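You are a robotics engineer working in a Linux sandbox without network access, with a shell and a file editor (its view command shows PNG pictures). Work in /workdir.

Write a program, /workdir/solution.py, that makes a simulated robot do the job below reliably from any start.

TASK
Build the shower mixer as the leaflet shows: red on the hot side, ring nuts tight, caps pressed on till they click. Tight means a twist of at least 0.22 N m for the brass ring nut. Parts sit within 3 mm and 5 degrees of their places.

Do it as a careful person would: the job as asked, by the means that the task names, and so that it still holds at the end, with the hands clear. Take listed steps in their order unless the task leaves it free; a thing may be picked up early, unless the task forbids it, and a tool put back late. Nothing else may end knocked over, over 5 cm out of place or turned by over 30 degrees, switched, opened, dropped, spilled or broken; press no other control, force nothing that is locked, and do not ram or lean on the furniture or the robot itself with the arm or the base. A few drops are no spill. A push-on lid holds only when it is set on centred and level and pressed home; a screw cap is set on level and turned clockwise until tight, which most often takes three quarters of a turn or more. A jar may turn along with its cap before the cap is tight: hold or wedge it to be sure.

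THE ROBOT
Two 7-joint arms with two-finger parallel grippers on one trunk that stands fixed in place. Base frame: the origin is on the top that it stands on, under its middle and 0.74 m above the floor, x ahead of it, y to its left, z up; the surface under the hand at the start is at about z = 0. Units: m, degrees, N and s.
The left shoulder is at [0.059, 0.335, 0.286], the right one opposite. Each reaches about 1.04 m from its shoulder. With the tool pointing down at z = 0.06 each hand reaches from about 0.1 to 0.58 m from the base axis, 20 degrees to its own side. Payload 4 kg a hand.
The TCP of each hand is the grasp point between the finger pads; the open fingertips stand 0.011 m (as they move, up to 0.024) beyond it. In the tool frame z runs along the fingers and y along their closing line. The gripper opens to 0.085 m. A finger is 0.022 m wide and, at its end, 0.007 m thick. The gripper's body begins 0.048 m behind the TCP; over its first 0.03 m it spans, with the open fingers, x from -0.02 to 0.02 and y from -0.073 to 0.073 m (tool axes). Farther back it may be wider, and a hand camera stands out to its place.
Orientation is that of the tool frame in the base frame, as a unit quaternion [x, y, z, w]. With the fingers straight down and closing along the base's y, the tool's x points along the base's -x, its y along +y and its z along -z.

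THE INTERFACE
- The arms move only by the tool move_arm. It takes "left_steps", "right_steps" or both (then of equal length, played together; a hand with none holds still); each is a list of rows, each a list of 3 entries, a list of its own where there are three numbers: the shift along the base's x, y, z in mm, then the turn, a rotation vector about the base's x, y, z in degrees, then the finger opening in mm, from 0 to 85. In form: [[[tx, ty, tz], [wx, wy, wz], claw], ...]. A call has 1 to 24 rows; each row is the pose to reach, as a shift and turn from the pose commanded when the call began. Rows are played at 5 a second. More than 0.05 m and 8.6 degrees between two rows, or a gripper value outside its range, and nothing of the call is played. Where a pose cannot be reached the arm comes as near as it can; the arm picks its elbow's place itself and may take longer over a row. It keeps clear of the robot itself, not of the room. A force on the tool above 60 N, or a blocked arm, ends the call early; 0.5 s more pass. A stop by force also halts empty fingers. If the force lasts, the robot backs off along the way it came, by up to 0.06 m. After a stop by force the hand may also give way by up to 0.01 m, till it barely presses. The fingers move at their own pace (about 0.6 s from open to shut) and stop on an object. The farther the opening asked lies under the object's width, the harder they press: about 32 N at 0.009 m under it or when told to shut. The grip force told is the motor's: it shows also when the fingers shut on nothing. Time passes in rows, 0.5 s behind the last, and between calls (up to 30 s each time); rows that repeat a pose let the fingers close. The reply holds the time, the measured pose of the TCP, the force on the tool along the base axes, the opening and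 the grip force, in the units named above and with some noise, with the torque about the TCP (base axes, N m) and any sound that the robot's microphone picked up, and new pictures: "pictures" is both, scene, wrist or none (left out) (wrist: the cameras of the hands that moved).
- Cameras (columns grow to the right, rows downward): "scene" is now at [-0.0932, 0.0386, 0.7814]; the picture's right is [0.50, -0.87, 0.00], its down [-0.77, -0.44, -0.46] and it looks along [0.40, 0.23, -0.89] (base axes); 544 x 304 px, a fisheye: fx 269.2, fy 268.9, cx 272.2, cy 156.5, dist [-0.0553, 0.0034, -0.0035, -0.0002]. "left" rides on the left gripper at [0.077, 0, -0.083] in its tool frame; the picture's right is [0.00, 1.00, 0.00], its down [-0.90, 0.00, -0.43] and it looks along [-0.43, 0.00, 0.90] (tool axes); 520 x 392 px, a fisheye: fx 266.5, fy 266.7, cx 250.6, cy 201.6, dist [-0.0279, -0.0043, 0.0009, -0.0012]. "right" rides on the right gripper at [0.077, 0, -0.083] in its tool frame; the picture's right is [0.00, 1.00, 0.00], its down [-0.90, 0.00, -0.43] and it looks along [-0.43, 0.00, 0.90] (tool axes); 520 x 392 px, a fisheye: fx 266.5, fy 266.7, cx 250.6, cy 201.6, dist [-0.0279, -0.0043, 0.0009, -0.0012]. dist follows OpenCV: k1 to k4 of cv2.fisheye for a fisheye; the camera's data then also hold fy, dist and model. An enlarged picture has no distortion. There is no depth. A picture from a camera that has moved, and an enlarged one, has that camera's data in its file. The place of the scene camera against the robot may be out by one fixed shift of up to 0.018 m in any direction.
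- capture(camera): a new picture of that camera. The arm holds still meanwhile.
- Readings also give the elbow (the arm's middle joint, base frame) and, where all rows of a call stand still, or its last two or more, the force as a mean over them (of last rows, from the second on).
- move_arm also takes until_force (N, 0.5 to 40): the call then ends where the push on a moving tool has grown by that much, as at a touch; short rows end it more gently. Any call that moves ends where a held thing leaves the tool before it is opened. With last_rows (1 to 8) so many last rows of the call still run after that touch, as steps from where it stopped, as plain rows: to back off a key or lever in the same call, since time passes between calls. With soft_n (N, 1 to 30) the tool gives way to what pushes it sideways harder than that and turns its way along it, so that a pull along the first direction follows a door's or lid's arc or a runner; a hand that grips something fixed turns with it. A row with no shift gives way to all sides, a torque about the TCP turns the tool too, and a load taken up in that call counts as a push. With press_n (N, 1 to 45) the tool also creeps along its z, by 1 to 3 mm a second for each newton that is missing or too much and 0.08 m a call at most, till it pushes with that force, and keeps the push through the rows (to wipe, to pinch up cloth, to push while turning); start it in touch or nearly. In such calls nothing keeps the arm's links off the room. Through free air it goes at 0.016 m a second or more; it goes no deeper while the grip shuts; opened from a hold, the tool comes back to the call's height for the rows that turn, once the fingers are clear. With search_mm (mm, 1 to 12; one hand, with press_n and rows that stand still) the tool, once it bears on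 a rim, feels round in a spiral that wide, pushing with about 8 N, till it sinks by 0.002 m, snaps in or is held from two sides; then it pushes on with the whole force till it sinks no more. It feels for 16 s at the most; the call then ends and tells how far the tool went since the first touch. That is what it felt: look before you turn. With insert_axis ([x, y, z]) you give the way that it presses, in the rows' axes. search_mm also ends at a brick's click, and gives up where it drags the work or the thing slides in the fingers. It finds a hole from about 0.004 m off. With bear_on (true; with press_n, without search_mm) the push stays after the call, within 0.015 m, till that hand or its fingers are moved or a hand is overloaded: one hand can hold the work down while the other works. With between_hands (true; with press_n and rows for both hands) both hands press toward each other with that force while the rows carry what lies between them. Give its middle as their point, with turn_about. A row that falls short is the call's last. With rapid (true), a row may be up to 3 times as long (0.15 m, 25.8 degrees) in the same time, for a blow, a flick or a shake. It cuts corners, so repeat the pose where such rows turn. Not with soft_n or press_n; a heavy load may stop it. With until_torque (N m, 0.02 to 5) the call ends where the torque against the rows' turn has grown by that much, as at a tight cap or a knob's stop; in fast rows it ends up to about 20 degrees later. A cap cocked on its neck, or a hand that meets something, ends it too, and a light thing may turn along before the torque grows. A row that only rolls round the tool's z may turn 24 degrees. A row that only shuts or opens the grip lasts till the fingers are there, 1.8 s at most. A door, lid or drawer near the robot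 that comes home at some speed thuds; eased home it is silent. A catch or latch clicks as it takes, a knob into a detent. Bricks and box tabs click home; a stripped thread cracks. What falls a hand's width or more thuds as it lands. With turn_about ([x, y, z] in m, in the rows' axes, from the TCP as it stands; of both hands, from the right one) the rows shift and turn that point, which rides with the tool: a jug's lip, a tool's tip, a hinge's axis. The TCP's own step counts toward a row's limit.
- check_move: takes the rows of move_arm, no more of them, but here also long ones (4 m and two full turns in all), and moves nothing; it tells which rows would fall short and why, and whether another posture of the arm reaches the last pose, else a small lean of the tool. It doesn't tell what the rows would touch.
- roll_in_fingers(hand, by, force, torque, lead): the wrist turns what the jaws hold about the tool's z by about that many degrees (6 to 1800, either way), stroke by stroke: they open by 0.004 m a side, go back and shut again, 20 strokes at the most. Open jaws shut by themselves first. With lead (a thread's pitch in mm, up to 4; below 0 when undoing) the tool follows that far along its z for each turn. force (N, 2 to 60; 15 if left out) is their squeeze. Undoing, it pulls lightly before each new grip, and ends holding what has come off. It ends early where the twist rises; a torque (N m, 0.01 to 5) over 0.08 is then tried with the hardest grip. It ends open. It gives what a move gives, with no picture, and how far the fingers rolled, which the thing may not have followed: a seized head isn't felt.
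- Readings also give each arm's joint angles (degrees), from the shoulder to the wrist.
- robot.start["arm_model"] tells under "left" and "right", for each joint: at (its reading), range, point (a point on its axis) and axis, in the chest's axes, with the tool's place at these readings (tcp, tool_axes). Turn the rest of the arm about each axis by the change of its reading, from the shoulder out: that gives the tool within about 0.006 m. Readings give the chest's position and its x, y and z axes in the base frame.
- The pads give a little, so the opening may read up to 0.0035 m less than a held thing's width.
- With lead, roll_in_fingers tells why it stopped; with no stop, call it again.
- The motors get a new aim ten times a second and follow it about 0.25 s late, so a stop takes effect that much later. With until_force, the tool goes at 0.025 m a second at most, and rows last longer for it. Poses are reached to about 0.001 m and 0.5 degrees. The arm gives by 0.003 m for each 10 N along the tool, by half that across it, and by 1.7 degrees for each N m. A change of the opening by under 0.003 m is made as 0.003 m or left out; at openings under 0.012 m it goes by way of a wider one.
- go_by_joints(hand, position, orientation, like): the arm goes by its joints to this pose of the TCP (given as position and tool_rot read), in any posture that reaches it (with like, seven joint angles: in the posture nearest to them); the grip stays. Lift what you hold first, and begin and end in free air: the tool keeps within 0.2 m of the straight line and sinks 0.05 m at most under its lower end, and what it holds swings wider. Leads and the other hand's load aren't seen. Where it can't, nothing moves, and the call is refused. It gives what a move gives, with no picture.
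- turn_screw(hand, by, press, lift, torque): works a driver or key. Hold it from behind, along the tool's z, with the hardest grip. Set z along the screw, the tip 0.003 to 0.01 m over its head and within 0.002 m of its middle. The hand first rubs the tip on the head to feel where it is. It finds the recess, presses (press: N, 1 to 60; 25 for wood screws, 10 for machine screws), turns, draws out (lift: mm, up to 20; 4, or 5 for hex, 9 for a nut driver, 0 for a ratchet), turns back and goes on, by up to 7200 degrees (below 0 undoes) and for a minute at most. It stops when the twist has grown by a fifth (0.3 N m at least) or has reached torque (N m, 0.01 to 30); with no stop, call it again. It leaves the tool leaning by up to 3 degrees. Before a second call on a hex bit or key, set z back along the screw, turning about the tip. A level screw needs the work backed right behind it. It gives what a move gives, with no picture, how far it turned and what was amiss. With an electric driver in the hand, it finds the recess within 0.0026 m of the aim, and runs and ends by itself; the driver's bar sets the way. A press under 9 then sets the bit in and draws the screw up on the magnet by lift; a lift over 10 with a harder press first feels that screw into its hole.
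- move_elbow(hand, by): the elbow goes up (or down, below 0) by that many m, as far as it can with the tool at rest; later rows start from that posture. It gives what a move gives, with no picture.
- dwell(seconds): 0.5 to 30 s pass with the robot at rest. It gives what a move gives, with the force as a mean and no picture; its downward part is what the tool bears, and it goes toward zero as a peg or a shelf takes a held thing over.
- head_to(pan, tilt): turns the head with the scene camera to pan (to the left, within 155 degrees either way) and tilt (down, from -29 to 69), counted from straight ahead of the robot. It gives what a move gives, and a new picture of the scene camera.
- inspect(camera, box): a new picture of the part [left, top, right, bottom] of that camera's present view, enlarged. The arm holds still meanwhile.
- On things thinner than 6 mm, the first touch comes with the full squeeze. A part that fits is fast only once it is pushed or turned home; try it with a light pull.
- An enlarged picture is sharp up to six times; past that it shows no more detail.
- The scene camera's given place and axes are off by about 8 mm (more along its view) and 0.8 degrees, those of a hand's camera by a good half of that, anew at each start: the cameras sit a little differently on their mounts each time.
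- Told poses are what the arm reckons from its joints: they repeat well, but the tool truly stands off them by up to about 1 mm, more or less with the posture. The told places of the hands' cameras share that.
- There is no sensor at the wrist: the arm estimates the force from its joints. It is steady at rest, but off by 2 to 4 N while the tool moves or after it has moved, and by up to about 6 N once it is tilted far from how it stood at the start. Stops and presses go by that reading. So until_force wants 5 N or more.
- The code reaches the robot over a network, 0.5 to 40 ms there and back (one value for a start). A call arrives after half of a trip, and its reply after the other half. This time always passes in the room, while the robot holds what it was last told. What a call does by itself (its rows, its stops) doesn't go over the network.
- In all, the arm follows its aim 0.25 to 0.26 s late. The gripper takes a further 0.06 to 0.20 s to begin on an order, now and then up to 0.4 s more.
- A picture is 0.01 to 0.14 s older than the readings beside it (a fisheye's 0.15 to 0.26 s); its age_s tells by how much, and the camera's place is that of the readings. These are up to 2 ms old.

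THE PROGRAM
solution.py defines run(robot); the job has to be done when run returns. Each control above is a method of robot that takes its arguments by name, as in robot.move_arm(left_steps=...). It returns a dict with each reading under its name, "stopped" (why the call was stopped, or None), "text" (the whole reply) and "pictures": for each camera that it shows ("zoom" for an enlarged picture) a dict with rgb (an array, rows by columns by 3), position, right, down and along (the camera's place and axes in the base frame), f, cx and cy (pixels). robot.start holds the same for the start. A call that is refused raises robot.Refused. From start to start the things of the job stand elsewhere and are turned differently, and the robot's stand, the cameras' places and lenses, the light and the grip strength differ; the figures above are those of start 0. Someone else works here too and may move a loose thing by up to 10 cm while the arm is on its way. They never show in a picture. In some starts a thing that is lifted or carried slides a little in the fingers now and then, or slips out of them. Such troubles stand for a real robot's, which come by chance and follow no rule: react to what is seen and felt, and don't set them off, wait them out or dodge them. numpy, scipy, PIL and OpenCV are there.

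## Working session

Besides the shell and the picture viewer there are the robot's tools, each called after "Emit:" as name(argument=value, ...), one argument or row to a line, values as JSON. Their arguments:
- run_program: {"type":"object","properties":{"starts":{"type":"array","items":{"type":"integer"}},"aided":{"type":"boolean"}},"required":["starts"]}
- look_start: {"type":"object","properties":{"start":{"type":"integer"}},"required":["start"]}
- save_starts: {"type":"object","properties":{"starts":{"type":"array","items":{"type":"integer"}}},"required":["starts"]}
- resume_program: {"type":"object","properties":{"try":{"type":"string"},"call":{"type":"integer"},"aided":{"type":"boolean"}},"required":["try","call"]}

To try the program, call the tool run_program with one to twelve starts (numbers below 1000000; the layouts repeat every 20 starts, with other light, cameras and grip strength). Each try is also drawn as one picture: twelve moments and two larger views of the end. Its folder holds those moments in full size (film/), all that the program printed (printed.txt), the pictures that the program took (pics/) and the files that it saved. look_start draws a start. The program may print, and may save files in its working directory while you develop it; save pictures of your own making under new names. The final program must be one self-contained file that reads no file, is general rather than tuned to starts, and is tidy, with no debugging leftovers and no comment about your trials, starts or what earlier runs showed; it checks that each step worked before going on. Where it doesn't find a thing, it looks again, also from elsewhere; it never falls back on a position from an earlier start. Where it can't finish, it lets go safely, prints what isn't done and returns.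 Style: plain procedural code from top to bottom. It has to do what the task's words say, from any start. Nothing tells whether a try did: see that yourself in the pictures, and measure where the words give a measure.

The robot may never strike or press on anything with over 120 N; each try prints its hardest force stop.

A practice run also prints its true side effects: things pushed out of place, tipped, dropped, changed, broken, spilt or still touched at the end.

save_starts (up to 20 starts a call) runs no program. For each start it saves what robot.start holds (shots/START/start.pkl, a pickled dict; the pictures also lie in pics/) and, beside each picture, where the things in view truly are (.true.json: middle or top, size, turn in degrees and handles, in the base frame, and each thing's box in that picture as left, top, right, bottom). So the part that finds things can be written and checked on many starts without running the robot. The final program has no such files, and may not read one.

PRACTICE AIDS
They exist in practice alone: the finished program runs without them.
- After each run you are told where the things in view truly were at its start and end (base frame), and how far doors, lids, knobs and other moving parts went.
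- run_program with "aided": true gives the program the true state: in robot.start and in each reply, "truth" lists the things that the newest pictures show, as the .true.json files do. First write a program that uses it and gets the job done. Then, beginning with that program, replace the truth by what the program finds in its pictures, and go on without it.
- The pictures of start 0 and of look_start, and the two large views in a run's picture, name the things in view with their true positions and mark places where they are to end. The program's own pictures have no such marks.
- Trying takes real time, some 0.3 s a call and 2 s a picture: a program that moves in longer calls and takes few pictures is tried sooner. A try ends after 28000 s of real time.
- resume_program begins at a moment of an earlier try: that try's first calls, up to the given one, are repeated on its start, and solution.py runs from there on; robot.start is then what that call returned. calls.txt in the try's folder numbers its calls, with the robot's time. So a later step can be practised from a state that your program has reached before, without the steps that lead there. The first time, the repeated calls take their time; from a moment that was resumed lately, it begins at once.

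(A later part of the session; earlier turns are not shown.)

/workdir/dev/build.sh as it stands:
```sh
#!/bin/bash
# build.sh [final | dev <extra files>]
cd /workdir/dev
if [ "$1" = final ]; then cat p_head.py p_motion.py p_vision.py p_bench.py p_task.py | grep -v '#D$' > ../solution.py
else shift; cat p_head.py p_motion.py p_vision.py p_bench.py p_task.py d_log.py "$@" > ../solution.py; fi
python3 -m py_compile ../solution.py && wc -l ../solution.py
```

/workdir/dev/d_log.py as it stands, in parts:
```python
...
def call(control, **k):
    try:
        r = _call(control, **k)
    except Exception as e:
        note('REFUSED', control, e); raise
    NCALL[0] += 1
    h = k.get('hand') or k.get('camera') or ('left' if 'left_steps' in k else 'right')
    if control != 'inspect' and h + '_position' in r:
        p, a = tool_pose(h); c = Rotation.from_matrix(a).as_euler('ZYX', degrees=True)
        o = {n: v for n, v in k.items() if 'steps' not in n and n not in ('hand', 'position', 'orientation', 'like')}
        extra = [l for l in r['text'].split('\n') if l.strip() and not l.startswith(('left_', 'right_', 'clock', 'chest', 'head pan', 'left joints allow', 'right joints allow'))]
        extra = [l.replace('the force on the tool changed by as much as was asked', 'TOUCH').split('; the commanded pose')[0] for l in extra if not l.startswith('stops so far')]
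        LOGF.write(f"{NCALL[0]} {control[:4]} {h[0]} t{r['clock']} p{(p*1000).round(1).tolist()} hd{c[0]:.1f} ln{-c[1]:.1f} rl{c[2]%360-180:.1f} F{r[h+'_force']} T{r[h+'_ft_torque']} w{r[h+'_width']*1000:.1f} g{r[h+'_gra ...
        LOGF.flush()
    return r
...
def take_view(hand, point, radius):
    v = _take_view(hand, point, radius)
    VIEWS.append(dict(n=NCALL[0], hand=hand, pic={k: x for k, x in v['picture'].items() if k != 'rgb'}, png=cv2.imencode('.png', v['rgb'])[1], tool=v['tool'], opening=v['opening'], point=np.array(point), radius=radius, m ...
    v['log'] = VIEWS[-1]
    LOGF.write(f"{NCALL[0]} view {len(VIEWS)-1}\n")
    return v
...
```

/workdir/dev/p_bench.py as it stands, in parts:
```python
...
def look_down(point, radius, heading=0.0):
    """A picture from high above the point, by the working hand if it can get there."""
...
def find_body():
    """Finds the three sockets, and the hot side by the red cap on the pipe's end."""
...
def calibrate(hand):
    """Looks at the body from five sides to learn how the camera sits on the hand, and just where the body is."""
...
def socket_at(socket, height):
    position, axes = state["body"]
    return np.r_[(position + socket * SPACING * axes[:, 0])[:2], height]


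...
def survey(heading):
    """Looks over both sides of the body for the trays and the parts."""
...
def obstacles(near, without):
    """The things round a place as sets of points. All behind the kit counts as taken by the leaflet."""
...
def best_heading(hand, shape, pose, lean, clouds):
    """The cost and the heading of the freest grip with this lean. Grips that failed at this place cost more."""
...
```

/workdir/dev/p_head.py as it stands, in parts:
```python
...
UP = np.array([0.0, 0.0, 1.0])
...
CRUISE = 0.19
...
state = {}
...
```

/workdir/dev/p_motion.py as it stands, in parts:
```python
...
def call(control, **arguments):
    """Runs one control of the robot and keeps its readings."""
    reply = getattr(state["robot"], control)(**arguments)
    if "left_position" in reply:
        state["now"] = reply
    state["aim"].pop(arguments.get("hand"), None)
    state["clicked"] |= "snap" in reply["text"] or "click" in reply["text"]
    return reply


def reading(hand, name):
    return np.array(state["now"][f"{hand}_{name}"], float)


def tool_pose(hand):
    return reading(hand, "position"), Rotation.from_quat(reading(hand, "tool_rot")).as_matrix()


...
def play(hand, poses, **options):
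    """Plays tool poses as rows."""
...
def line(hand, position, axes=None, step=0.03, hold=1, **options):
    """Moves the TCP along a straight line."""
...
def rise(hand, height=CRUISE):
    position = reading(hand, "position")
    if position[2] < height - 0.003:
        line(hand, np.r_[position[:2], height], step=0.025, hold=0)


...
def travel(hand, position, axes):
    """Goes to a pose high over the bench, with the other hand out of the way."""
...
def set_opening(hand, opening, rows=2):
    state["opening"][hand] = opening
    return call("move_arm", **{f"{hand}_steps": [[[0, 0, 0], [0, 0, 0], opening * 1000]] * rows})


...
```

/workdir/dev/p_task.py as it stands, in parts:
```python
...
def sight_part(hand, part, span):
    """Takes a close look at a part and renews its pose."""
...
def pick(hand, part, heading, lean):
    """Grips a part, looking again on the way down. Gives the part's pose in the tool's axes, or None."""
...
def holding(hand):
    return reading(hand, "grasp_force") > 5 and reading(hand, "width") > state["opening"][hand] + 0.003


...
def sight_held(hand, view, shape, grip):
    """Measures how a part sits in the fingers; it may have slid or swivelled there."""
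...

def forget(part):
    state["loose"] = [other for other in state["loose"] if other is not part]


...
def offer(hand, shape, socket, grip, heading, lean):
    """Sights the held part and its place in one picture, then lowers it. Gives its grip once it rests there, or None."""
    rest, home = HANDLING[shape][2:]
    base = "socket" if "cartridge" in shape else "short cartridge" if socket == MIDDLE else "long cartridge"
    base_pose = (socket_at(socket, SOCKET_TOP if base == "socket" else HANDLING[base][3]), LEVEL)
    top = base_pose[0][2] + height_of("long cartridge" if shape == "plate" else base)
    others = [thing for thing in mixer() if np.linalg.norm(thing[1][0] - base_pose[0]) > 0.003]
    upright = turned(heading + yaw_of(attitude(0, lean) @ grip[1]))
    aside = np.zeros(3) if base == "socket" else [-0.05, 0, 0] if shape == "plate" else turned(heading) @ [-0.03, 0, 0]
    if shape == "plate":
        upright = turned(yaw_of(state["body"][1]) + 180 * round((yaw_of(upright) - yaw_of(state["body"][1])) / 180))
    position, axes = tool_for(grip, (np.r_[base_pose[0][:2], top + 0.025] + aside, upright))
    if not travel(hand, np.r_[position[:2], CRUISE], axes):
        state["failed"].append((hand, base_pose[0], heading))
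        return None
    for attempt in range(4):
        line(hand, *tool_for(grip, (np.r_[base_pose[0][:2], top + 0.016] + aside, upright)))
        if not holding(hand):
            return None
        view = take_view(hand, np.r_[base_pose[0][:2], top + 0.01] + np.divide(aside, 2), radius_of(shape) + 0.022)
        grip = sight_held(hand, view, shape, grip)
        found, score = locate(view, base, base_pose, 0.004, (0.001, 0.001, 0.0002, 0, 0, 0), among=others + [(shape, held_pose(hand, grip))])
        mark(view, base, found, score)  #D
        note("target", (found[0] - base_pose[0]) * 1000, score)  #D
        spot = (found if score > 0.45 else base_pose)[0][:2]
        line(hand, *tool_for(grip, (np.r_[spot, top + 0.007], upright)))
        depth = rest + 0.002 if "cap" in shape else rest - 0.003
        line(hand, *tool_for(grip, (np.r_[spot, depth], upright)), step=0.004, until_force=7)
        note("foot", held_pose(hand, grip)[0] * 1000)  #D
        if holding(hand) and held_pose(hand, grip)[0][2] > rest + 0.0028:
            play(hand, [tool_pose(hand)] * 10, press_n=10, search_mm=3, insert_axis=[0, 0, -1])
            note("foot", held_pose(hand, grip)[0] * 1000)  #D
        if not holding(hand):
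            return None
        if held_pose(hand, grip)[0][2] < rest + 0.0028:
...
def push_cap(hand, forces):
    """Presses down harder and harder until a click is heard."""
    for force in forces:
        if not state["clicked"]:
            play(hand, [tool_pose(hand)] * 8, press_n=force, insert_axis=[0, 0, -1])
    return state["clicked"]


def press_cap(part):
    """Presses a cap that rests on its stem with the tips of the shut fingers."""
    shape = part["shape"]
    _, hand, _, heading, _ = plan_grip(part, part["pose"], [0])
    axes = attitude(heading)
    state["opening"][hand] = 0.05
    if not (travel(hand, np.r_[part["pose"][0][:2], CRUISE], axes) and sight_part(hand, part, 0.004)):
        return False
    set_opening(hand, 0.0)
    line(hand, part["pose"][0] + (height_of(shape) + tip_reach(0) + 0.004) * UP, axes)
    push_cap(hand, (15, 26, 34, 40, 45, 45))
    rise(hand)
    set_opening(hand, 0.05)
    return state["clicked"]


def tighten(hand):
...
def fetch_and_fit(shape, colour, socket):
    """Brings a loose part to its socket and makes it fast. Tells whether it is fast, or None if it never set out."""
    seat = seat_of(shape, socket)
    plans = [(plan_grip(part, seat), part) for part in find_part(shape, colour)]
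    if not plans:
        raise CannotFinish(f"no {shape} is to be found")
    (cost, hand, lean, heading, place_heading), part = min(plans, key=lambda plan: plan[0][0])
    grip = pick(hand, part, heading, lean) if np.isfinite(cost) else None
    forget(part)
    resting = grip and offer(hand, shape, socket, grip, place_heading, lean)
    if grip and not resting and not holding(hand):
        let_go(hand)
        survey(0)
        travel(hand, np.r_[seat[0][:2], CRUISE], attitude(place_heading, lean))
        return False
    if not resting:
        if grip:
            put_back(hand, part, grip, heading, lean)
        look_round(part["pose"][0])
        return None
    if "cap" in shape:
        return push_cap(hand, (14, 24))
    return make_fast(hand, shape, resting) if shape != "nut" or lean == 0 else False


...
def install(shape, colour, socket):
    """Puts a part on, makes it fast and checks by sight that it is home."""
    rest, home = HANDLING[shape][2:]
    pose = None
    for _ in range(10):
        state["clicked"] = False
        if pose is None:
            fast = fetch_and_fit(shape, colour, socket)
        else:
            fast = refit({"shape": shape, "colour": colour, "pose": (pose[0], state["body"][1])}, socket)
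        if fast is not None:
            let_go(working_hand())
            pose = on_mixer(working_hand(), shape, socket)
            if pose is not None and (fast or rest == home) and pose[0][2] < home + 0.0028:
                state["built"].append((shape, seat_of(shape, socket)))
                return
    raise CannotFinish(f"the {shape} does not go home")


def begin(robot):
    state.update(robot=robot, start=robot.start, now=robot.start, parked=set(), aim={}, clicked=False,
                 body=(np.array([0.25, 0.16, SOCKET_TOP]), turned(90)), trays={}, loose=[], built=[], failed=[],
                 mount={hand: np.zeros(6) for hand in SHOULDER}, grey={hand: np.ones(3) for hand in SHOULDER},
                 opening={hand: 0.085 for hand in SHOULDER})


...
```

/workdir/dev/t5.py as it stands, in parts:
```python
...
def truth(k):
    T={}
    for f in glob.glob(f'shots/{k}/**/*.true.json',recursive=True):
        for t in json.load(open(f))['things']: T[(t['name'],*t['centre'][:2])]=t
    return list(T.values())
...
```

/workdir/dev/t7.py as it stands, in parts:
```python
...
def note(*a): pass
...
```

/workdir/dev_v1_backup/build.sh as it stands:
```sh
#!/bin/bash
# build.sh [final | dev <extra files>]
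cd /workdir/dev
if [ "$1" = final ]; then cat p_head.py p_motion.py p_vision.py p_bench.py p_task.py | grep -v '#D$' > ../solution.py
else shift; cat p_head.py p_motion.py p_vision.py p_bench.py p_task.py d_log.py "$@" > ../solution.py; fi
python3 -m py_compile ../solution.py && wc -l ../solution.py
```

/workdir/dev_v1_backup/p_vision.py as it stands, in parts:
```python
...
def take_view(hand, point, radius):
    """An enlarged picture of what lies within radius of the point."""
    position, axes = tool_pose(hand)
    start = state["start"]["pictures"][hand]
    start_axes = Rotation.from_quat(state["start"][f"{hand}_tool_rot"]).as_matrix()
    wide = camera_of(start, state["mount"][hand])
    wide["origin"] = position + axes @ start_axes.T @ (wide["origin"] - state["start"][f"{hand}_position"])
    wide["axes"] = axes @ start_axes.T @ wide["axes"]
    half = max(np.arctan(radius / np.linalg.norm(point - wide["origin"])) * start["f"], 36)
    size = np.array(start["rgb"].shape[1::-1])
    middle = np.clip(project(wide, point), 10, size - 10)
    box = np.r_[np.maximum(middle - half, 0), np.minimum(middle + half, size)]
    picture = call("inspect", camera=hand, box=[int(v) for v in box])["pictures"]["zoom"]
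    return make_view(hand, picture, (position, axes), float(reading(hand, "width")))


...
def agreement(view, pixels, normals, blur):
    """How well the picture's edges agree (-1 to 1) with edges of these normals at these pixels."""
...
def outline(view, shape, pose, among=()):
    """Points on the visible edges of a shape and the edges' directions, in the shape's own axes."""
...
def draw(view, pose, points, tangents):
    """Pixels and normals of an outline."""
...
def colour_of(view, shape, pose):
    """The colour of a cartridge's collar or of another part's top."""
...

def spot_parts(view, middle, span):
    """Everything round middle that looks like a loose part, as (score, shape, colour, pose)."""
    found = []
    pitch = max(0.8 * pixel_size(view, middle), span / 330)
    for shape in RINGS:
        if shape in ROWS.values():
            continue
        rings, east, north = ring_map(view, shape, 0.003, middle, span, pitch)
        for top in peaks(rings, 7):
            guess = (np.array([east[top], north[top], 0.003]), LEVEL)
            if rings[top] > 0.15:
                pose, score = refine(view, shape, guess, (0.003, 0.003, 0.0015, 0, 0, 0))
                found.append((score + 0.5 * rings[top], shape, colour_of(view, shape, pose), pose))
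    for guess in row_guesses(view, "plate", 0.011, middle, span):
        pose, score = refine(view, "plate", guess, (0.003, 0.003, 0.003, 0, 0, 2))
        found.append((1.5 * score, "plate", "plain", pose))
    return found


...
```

View /workdir/v/a.png

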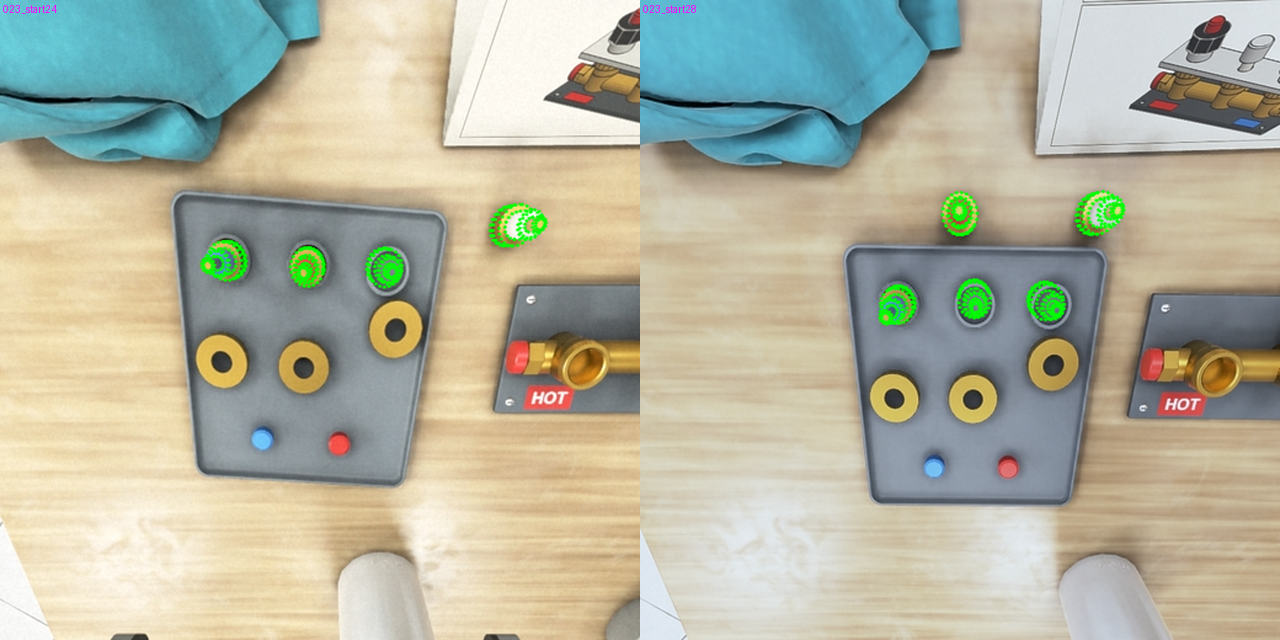

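```bash
cd /workdir && python3 - <<'E'
s=open('dev/p_vision.py').read()
s=s.replace('''    """An enlarged picture of what lies within radius of the point."""
    position, axes = tool_pose(hand)
''','''    """An enlarged picture of what lies within radius of the point, taken once the arm has come to rest."""
    call("dwell", seconds=0.5)
    position, axes = tool_pose(hand)
''')
s=s.replace('''                found.append((score + 0.5 * rings[top], shape, colour_of(view, shape, pose), pose))
''','''                if "cartridge" not in shape or stem_shows(view, shape, pose):
                    found.append((score + 0.5 * rings[top], shape, colour_of(view, shape, pose), pose))
''')
s=s.replace('''def spot_parts(''','''def stem_shows(view, shape, pose):
    """Tells a cartridge from an empty holder."""
    points, tangents = outline(view, shape, pose)
    stem = points[:, 2] > 0.052
    return stem.sum() > 10 and agreement(view, *draw(view, pose, points[stem], tangents[stem]), 1.2).mean() > 0.3


def spot_parts(''')
open('dev/p_vision.py','w').write(s)
s=open('dev/p_task.py').read()
s=s.replace('[-0.05, 0, 0] if shape == "plate"','[-0.065, 0, 0] if shape == "plate"')
s=s.replace('''        grip = sight_held(hand, view, shape, grip)
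''','''        grip = sight_held(hand, view, shape, grip)
        if shape == "plate":
            view = take_view(hand, base_pose[0] + 0.05 * UP, 0.04)
''')
s=s.replace('''        spot = (found if score > 0.45 else base_pose)[0][:2]
''','''        spot = (found if score > 0.45 else base_pose)[0][:2]
        state["body"][0][:2] += 0.3 * (spot - socket_at(socket, 0)[:2])
''')
s=s.replace('''    for force in forces:
        if not state["clicked"]:
            play(hand, [tool_pose(hand)] * 8, press_n=force, insert_axis=[0, 0, -1])
    return state["clicked"]
''','''    clicks = state["clicks"]
    for force in forces:
        if state["clicks"] == clicks:
            play(hand, [tool_pose(hand)] * 8, press_n=force, insert_axis=[0, 0, -1])
''')
s=s.replace('''sight_part(hand, part, 0.004)):
        return False
    set_opening(hand, 0.0)''','''sight_part(hand, part, 0.004)):
        return
    set_opening(hand, 0.0)''')
s=s.replace('''    set_opening(hand, 0.05)
    return state["clicked"]
''','''    set_opening(hand, 0.05)
''')
s=s.replace('''    if "cap" in shape:
        return push_cap(hand, (14, 24))
''','''    if "cap" in shape:
        push_cap(hand, (14, 24))
        return state["clicks"] > 0
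''')
s=s.replace('''    if "cap" in shape:
        return press_cap(part)
''','''    if "cap" in shape:
        press_cap(part)
        return state["clicks"] > 0
''')
s=s.replace('''        state["clicked"] = False
        if pose is None:
''','''        if pose is None:
''')
s=s.replace('''    forget(part)
    resting =''','''    forget(part)
    state["clicks"] = 0
    resting =''')
s=s.replace('clicked=False','clicks=0')
open('dev/p_task.py','w').write(s)
s=open('dev/p_motion.py').read()
s=s.replace('''state["clicked"] |= "snap" in''','''state["clicks"] += "snap" in''')
open('dev/p_motion.py','w').write(s)
s=open('dev/d_log.py').read()
s=s.replace("if control != 'inspect' and","if control not in ('inspect', 'dwell') and")
open('dev/d_log.py','w').write(s)
E
grep -n "clicked" dev/p_*.py; for r in 020_start33 023_start21; do grep -B2 "left the tool" runs/$r/log.txt | sed -E 's/ T\[[^]]*\]//; s/ j\[[^]]*\]//' | cut -c1-200; done; grep -h "snap" runs/02[03]*/log.txt | grep -o "press_n': [0-9]*" | sort | uniq -c; grep -B3 -A1 "held short cartridge \[-0.8084\|held long cartridge \[-0.4132" runs/023_start51/log.txt | cut -c1-120
```

```text
203 move l t617.2 p[360.4 -171.3 29.1] hd-92.1 ln-0.2 rl0.3 F[-0.5 -2.8 2.1] w66.0 g0.0 e0.53 {'until_force': 7} 
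204 move l t618.4 p[360.2 -171.1 29.6] hd-92.3 ln0.0 rl-0.2 F[-0.6 -2.1 0.4] w56.0 g41.9 e0.53  
205 move l t619.8 p[360.7 -170.7 124.0] hd-92.3 ln-0.0 rl0.0 F[-1.4 -2.3 -0.5] w44.0 g0.1 e0.57  >> stopped in row 5 (left hand): the held thing left the tool
--
294 move l t752.8 p[222.8 -89.8 32.0] hd-44.9 ln-0.1 rl0.1 F[1.0 -1.4 1.4] w54.8 g0.0 e0.60 {'until_force': 7} 
295 move l t754.2 p[222.8 -89.9 32.1] hd-44.9 ln-0.1 rl0.1 F[0.9 -1.5 2.0] w42.0 g41.6 e0.60  
296 move l t755.4 p[222.6 -89.2 125.7] hd-44.9 ln-0.0 rl0.1 F[-0.7 -2.2 0.2] w30.8 g0.0 e0.65  >> stopped in row 5 (left hand): the held thing left the tool
46 move l t118.9 p[410.4 360.7 48.8] hd157.5 ln0.2 rl0.0 F[2.7 -0.8 0.4] w25.6 g0.1 e0.64 {'until_force': 7} 
47 move l t120.0 p[410.3 360.3 48.7] hd157.4 ln-0.2 rl0.1 F[1.9 -0.2 0.1] w16.0 g42.1 e0.64  
48 move l t121.3 p[410.7 360.1 155.3] hd157.4 ln-0.4 rl0.0 F[1.2 -1.9 -0.8] w3.6 g0.0 e0.69  >> stopped in row 5 (left hand): the held thing left the tool
      3 press_n': 14
     11 press_n': 24
      2 press_n': 26
      1 press_n': 34
71 go_b l t177.0 p[260.6 171.1 189.6] hd-67.1 ln5.1 rl-0.0 F[-1.3 -0.8 0.3] T[0.38 -0.12 0.07] w15.5 g33.8 j[13 0 -22 13
72 move l t178.3 p[260.1 171.7 122.7] hd-67.2 ln5.1 rl-0.0 F[-2.9 0.2 -0.6] T[0.19 -0.5 0.02] w15.5 g33.9 j[16 11 -21 13
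73 view 22
# held short cartridge [-0.8084 -0.6007 7.204] [0.1323 0.2814 0] 0.7206
# target [-1.122 -0.1024 0.01195] 0.7096
--
90 go_b l t205.4 p[261.3 94.7 190.1] hd-52.3 ln0.2 rl0.1 F[-0.9 1.7 -0.5] T[0.05 -0.4 0.01] w15.5 g34.0 j[46 9 -3 121 1 
91 move l t206.7 p[261.1 95.2 122.2] hd-52.3 ln0.3 rl0.2 F[-1.1 0.8 0.2] T[0.21 -0.29 0.04] w15.5 g34.2 j[48 17 -1 127 1
92 view 26
# held long cartridge [-0.4132 -0.2908 6.723] [0.3132 0.4666 0] 0.7089
# target [-0.9388 -0.3368 0.02204] 0.6852
```

```bash
cd /workdir && python3 - <<'E'
s=open('dev/p_motion.py').read()
s=s.replace('''    position = reading(hand, "position")
    if position[2] < height - 0.003:
        line(hand, np.r_[position[:2], height], step=0.025, hold=0)
''','''    for _ in range(2):
        position = reading(hand, "position")
        if position[2] < height - 0.004:
            line(hand, np.r_[position[:2], height], step=0.025, hold=0)
''')
open('dev/p_motion.py','w').write(s)
s=open('dev/p_task.py').read()
s=s.replace('''    if not travel(hand, np.r_[position[:2], CRUISE], axes):
        state["failed"].append((hand, base_pose[0], heading))
        return None
''','''    rise(hand)
    if not (holding(hand) and travel(hand, np.r_[position[:2], CRUISE], axes)):
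        state["failed"] += [(hand, base_pose[0], heading)] * int(holding(hand))
        return None
''')
open('dev/p_task.py','w').write(s)
E
cat > dev/e14.py <<'E'

def experiment(robot):
    begin(robot); find_body(); calibrate('left'); survey(0)
    rng = np.random.default_rng(int(abs(robot.start['left_position'][1]) * 1e4))
    for k, part in enumerate(sorted(state['loose'], key=lambda p: 'cartridge' not in p['shape'])):
        shape = part['shape']
        here = obstacles(part['pose'][0], part)
        cost, lean, heading = min((c + 0.4 * l, l, h) for l in range(0, 46, 5) for c, h in [best_heading('left', shape, part['pose'], l, here)])
        if not np.isfinite(cost) or pick('left', part, heading, lean) is None:
            print('skip', shape); continue
        p0, a = tool_pose('left'); foot = part['pose'][0]
        carry = k % 2
        if carry:
            rise('left')
            goal = socket_at(0, CRUISE); p = reading('left', 'position'); d = goal - p; n = np.linalg.norm(d)
            line('left', p + d / n * max(n - 0.17, 0.005) * rng.uniform(0.3, 1)); p = reading('left', 'position')
            rows = [[(d / n * 15 * i).tolist(), [0, 0, 0], float(state['opening']['left'] * 1000) if i < 2 else 70] for i in range(1, 7)]
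        else:
            line('left', p0 + rng.uniform(0.01, 0.05) * UP)
            rows = [[[0, 0, 20 * i], [0, 0, 0], 70] for i in range(1, 6)]
        call('move_arm', left_steps=rows); state['aim'] = {}; state['opening']['left'] = 0.07
        p = reading('left', 'position')
        r = call('capture', camera='scene')
        note('!dropped', shape, 'carry' if carry else 'lift', foot, p)
    survey(0)
    r = call('capture', camera='scene'); T = {(t['name'], *t['centre']): t for t in r['truth']}
    for side in (0.27, 0, -0.29):
        look_down(state['body'][0] + [-0.02, side, 0], 0.21)
        T.update({(t['name'], *t['centre']): t for t in call('capture', camera='left')['truth']})
    pickle.dump(list(T.values()), open('truth.pkl', 'wb'))
    print([(t['name'][:14], t.get('tilt')) for t in T.values() if t.get('tilt')])
E
dev/build.sh dev e14.py
```

```text
1220 ../solution.py
```

Emit:
run_program(
  starts=[2,6,13],
  aided=true,
)

```text
start 2: the program ran to its end; ended at 364 s after 224 calls; force stops 0; side effects: mixer nut1 was dropped, not set down; mixer diverter was dropped, not set down; mixer nut2 was dropped, not set down; mixer cover was dropped, not set down; picture: runs/024_start2/film.png
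truly, at the start (base frame, m): red mixer cartridge middle [0.35, 0.38, 0.044], turned -90.0 degrees; white mixer cartridge middle [0.405, 0.355, 0.033], turned 18.0 degrees; blue mixer cartridge middle [0.35, 0.44, 0.044], turned -90.0 degrees; chrome cover plate middle [0.35, -0.149, 0.015], turned -87.0 degrees; chrome sleeve middle [0.275, -0.082, 0.011], turned -87.0 degrees; black fluted handle middle [0.207, -0.08, 0.015], turned -87.0 degrees; chrome sleeve middle [0.278, -0.152, 0.011], turned -87.0 degrees; black fluted handle middle [0.211, -0.16, 0.015], turned -87.0 degrees; brass ring nut middle [0.278, 0.447, 0.011], turned -90.0 degrees; brass ring nut middle [0.278, 0.38, 0.011], turned -90.0 degrees; brass ring nut middle [0.278, 0.312, 0.011], turned -90.0 degrees; red index cap middle [0.212, 0.345, 0.011], turned -90.0 degrees; blue index cap middle [0.212, 0.415, 0.011], turned -90.0 degrees; chrome diverter cap middle [0.244, -0.234, 0.016], turned -87.0 degrees; teal beach shorts middle [0.534, 0.54, 0.034], its own corners (two of the hem, then the upper outer ends) [[0.488, 0.551, 0.001], [0.497, 0.422, 0.001], [0.602, 0.422, 0.006], [0.627, 0.571, 0.002]], the middle of its top edge [0.554, 0.465, 0.001], 18% lying open; shower mixer leaflet middle [0.553, 0.14, 0.133], turned -89.0 degrees
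truly, at the end (base frame, m): red mixer cartridge middle [0.349, 0.38, 0.044], turned -90.0 degrees; white mixer cartridge middle [0.29, 0.252, 0.01], turned 103.0 degrees; blue mixer cartridge middle [0.35, 0.439, 0.044], turned -98.0 degrees; chrome cover plate middle [0.335, -0.035, 0.042], turned -89.0 degrees; chrome sleeve middle [0.288, -0.09, 0.011], turned -89.0 degrees; black fluted handle middle [0.204, -0.084, 0.015], turned -78.0 degrees; chrome sleeve middle [0.199, -0.046, 0.011], turned 108.0 degrees; black fluted handle middle [0.233, -0.061, 0.027], turned -88.0 degrees; brass ring nut middle [0.278, 0.447, 0.011], turned -90.0 degrees; brass ring nut middle [0.287, 0.316, 0.011], turned -91.0 degrees; brass ring nut middle [0.19, 0.259, 0.007], turned -134.0 degrees; red index cap middle [0.213, 0.347, 0.011], turned -84.0 degrees; blue index cap middle [0.252, 0.266, 0.007], turned 68.0 degrees; chrome diverter cap middle [0.244, -0.234, 0.016], turned -96.0 degrees; trim tray middle [0.28, -0.152, 0.006], turned -87.0 degrees; yellow t-shirt middle [0.544, -0.22, 0.035], its own corners (two of the hem, then the upper outer ends) [[0.463, -0.216, 0.002], [0.539, -0.197, 0.001], [0.56, -0.319, 0.001], [0.483, -0.147, 0.003]], the middle of its top edge [0.636, -0.273, 0.002], 17% lying open
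[('white mixer ca', 98), ('chrome cover p', 17), ('chrome sleeve', 180), ('black fluted h', 47), ('brass ring nut', 180), ('blue index cap', 180)]

start 6: the program ran to its end; ended at 339 s after 220 calls; force stops 0; side effects: mixer nut0 was dropped, not set down; mixer cover was dropped, not set down; mixer hot was dropped, not set down; picture: runs/024_start6/film.png
truly, at the start (base frame, m): red mixer cartridge middle [0.35, 0.48, 0.044], turned -90.0 degrees; white mixer cartridge middle [0.408, 0.384, 0.033], turned -105.0 degrees; blue mixer cartridge middle [0.35, 0.54, 0.044], turned -90.0 degrees; chrome cover plate middle [0.353, -0.061, 0.015], turned -84.0 degrees; chrome sleeve middle [0.286, 0.024, 0.011], turned 112.0 degrees; black fluted handle middle [0.207, 0.0, 0.015], turned -84.0 degrees; chrome sleeve middle [0.281, -0.068, 0.011], turned -84.0 degrees; black fluted handle middle [0.214, -0.079, 0.015], turned -84.0 degrees; brass ring nut middle [0.278, 0.547, 0.011], turned -90.0 degrees; brass ring nut middle [0.278, 0.48, 0.011], turned -90.0 degrees; brass ring nut middle [0.278, 0.412, 0.011], turned -90.0 degrees; red index cap middle [0.212, 0.445, 0.011], turned -90.0 degrees; blue index cap middle [0.212, 0.515, 0.011], turned -90.0 degrees; chrome diverter cap middle [0.251, -0.151, 0.016], turned -84.0 degrees; shower mixer leaflet middle [0.547, 0.232, 0.133], turned -88.0 degrees; teal beach shorts middle [0.534, 0.64, 0.034], its own corners (two of the hem, then the upper outer ends) [[0.489, 0.651, 0.001], [0.497, 0.522, 0.001], [0.602, 0.522, 0.006], [0.627, 0.671, 0.002]], the middle of its top edge [0.554, 0.565, 0.001], 18% lying open
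truly, at the end (base frame, m): red mixer cartridge middle [0.292, 0.38, 0.02], turned -36.0 degrees; white mixer cartridge middle [0.408, 0.385, 0.033], turned -99.0 degrees; blue mixer cartridge middle [0.35, 0.541, 0.044], turned -101.0 degrees; chrome cover plate middle [0.353, 0.018, 0.015], turned -91.0 degrees; chrome sleeve middle [0.294, 0.043, 0.011], turned 108.0 degrees; black fluted handle middle [0.207, 0.002, 0.015], turned -81.0 degrees; chrome sleeve middle [0.28, -0.067, 0.011], turned -86.0 degrees; black fluted handle middle [0.214, -0.078, 0.015], turned -86.0 degrees; brass ring nut middle [0.289, 0.443, 0.025], turned -80.0 degrees; brass ring nut middle [0.278, 0.48, 0.011], turned -95.0 degrees; brass ring nut middle [0.277, 0.413, 0.011], turned -89.0 degrees; red index cap middle [0.212, 0.447, 0.011], turned -104.0 degrees; blue index cap middle [0.187, 0.4, 0.014], turned -6.0 degrees; chrome diverter cap middle [0.29, 0.083, 0.015], turned 96.0 degrees; trim tray middle [0.283, -0.068, 0.006], turned -84.0 degrees; yellow t-shirt middle [0.544, -0.12, 0.035], its own corners (two of the hem, then the upper outer ends) [[0.463, -0.116, 0.002], [0.539, -0.097, 0.001], [0.56, -0.219, 0.001], [0.483, -0.047, 0.003]], the middle of its top edge [0.636, -0.173, 0.002], 17% lying open
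skip nut
[('red mixer cart', 83), ('chrome cover p', 1), ('blue index cap', 90), ('chrome diverte', 90)]

start 13: the program ran to its end; ended at 367 s after 215 calls; force stops 0; side effects: mixer hot was dropped, not set down; mixer cover was dropped, not set down; mixer nut0 was dropped, not set down; picture: runs/024_start13/film.png
truly, at the start (base frame, m): red mixer cartridge middle [0.404, 0.401, 0.04], turned 133.0 degrees; white mixer cartridge middle [0.284, 0.306, 0.037], turned -41.0 degrees; blue mixer cartridge middle [0.35, 0.44, 0.044], turned -90.0 degrees; chrome cover plate middle [0.36, -0.171, 0.015], turned -93.0 degrees; chrome sleeve middle [0.291, -0.098, 0.011], turned -93.0 degrees; black fluted handle middle [0.223, -0.09, 0.015], turned -93.0 degrees; chrome sleeve middle [0.288, -0.168, 0.011], turned -93.0 degrees; black fluted handle middle [0.22, -0.17, 0.015], turned -93.0 degrees; brass ring nut middle [0.278, 0.447, 0.011], turned -90.0 degrees; brass ring nut middle [0.278, 0.38, 0.011], turned -90.0 degrees; brass ring nut middle [0.396, 0.25, 0.007], turned -90.0 degrees; red index cap middle [0.212, 0.345, 0.011], turned -90.0 degrees; blue index cap middle [0.212, 0.415, 0.011], turned -90.0 degrees; chrome diverter cap middle [0.247, -0.247, 0.016], turned -93.0 degrees; teal beach shorts middle [0.534, 0.54, 0.034], its own corners (two of the hem, then the upper outer ends) [[0.488, 0.551, 0.001], [0.497, 0.422, 0.001], [0.602, 0.422, 0.006], [0.627, 0.571, 0.002]], the middle of its top edge [0.554, 0.465, 0.001], 18% lying open; shower mixer leaflet middle [0.552, 0.138, 0.133], turned -91.0 degrees
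truly, at the end (base frame, m): red mixer cartridge middle [0.332, 0.316, 0.019], turned 81.0 degrees; white mixer cartridge middle [0.282, 0.305, 0.037], turned -36.0 degrees; blue mixer cartridge middle [0.349, 0.439, 0.044], turned -90.0 degrees; chrome cover plate middle [0.346, -0.056, 0.016], turned -98.0 degrees; chrome sleeve middle [0.291, -0.098, 0.011], turned -89.0 degrees; black fluted handle middle [0.223, -0.088, 0.015], turned -88.0 degrees; chrome sleeve middle [0.303, -0.056, 0.015], turned -93.0 degrees; black fluted handle middle [0.264, -0.07, 0.015], turned -20.0 degrees; brass ring nut middle [0.262, 0.268, 0.015], turned -114.0 degrees; brass ring nut middle [0.278, 0.38, 0.011], turned -86.0 degrees; brass ring nut middle [0.396, 0.25, 0.007], turned -90.0 degrees; red index cap middle [0.212, 0.346, 0.011], turned -80.0 degrees; blue index cap middle [0.25, 0.298, 0.011], turned -90.0 degrees; chrome diverter cap middle [0.247, -0.246, 0.016], turned -84.0 degrees; trim tray middle [0.29, -0.168, 0.006], turned -93.0 degrees; yellow t-shirt middle [0.544, -0.22, 0.035], its own corners (two of the hem, then the upper outer ends) [[0.463, -0.216, 0.002], [0.539, -0.197, 0.001], [0.56, -0.319, 0.001], [0.483, -0.147, 0.003]], the middle of its top edge [0.636, -0.273, 0.002], 17% lying open
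skip nut
[('red mixer cart', 99), ('chrome cover p', 1), ('chrome sleeve', 17), ('black fluted h', 180), ('brass ring nut', 157)]
```

```bash
cd /workdir
dev/build.sh dev
```

```text
1189 ../solution.py
```

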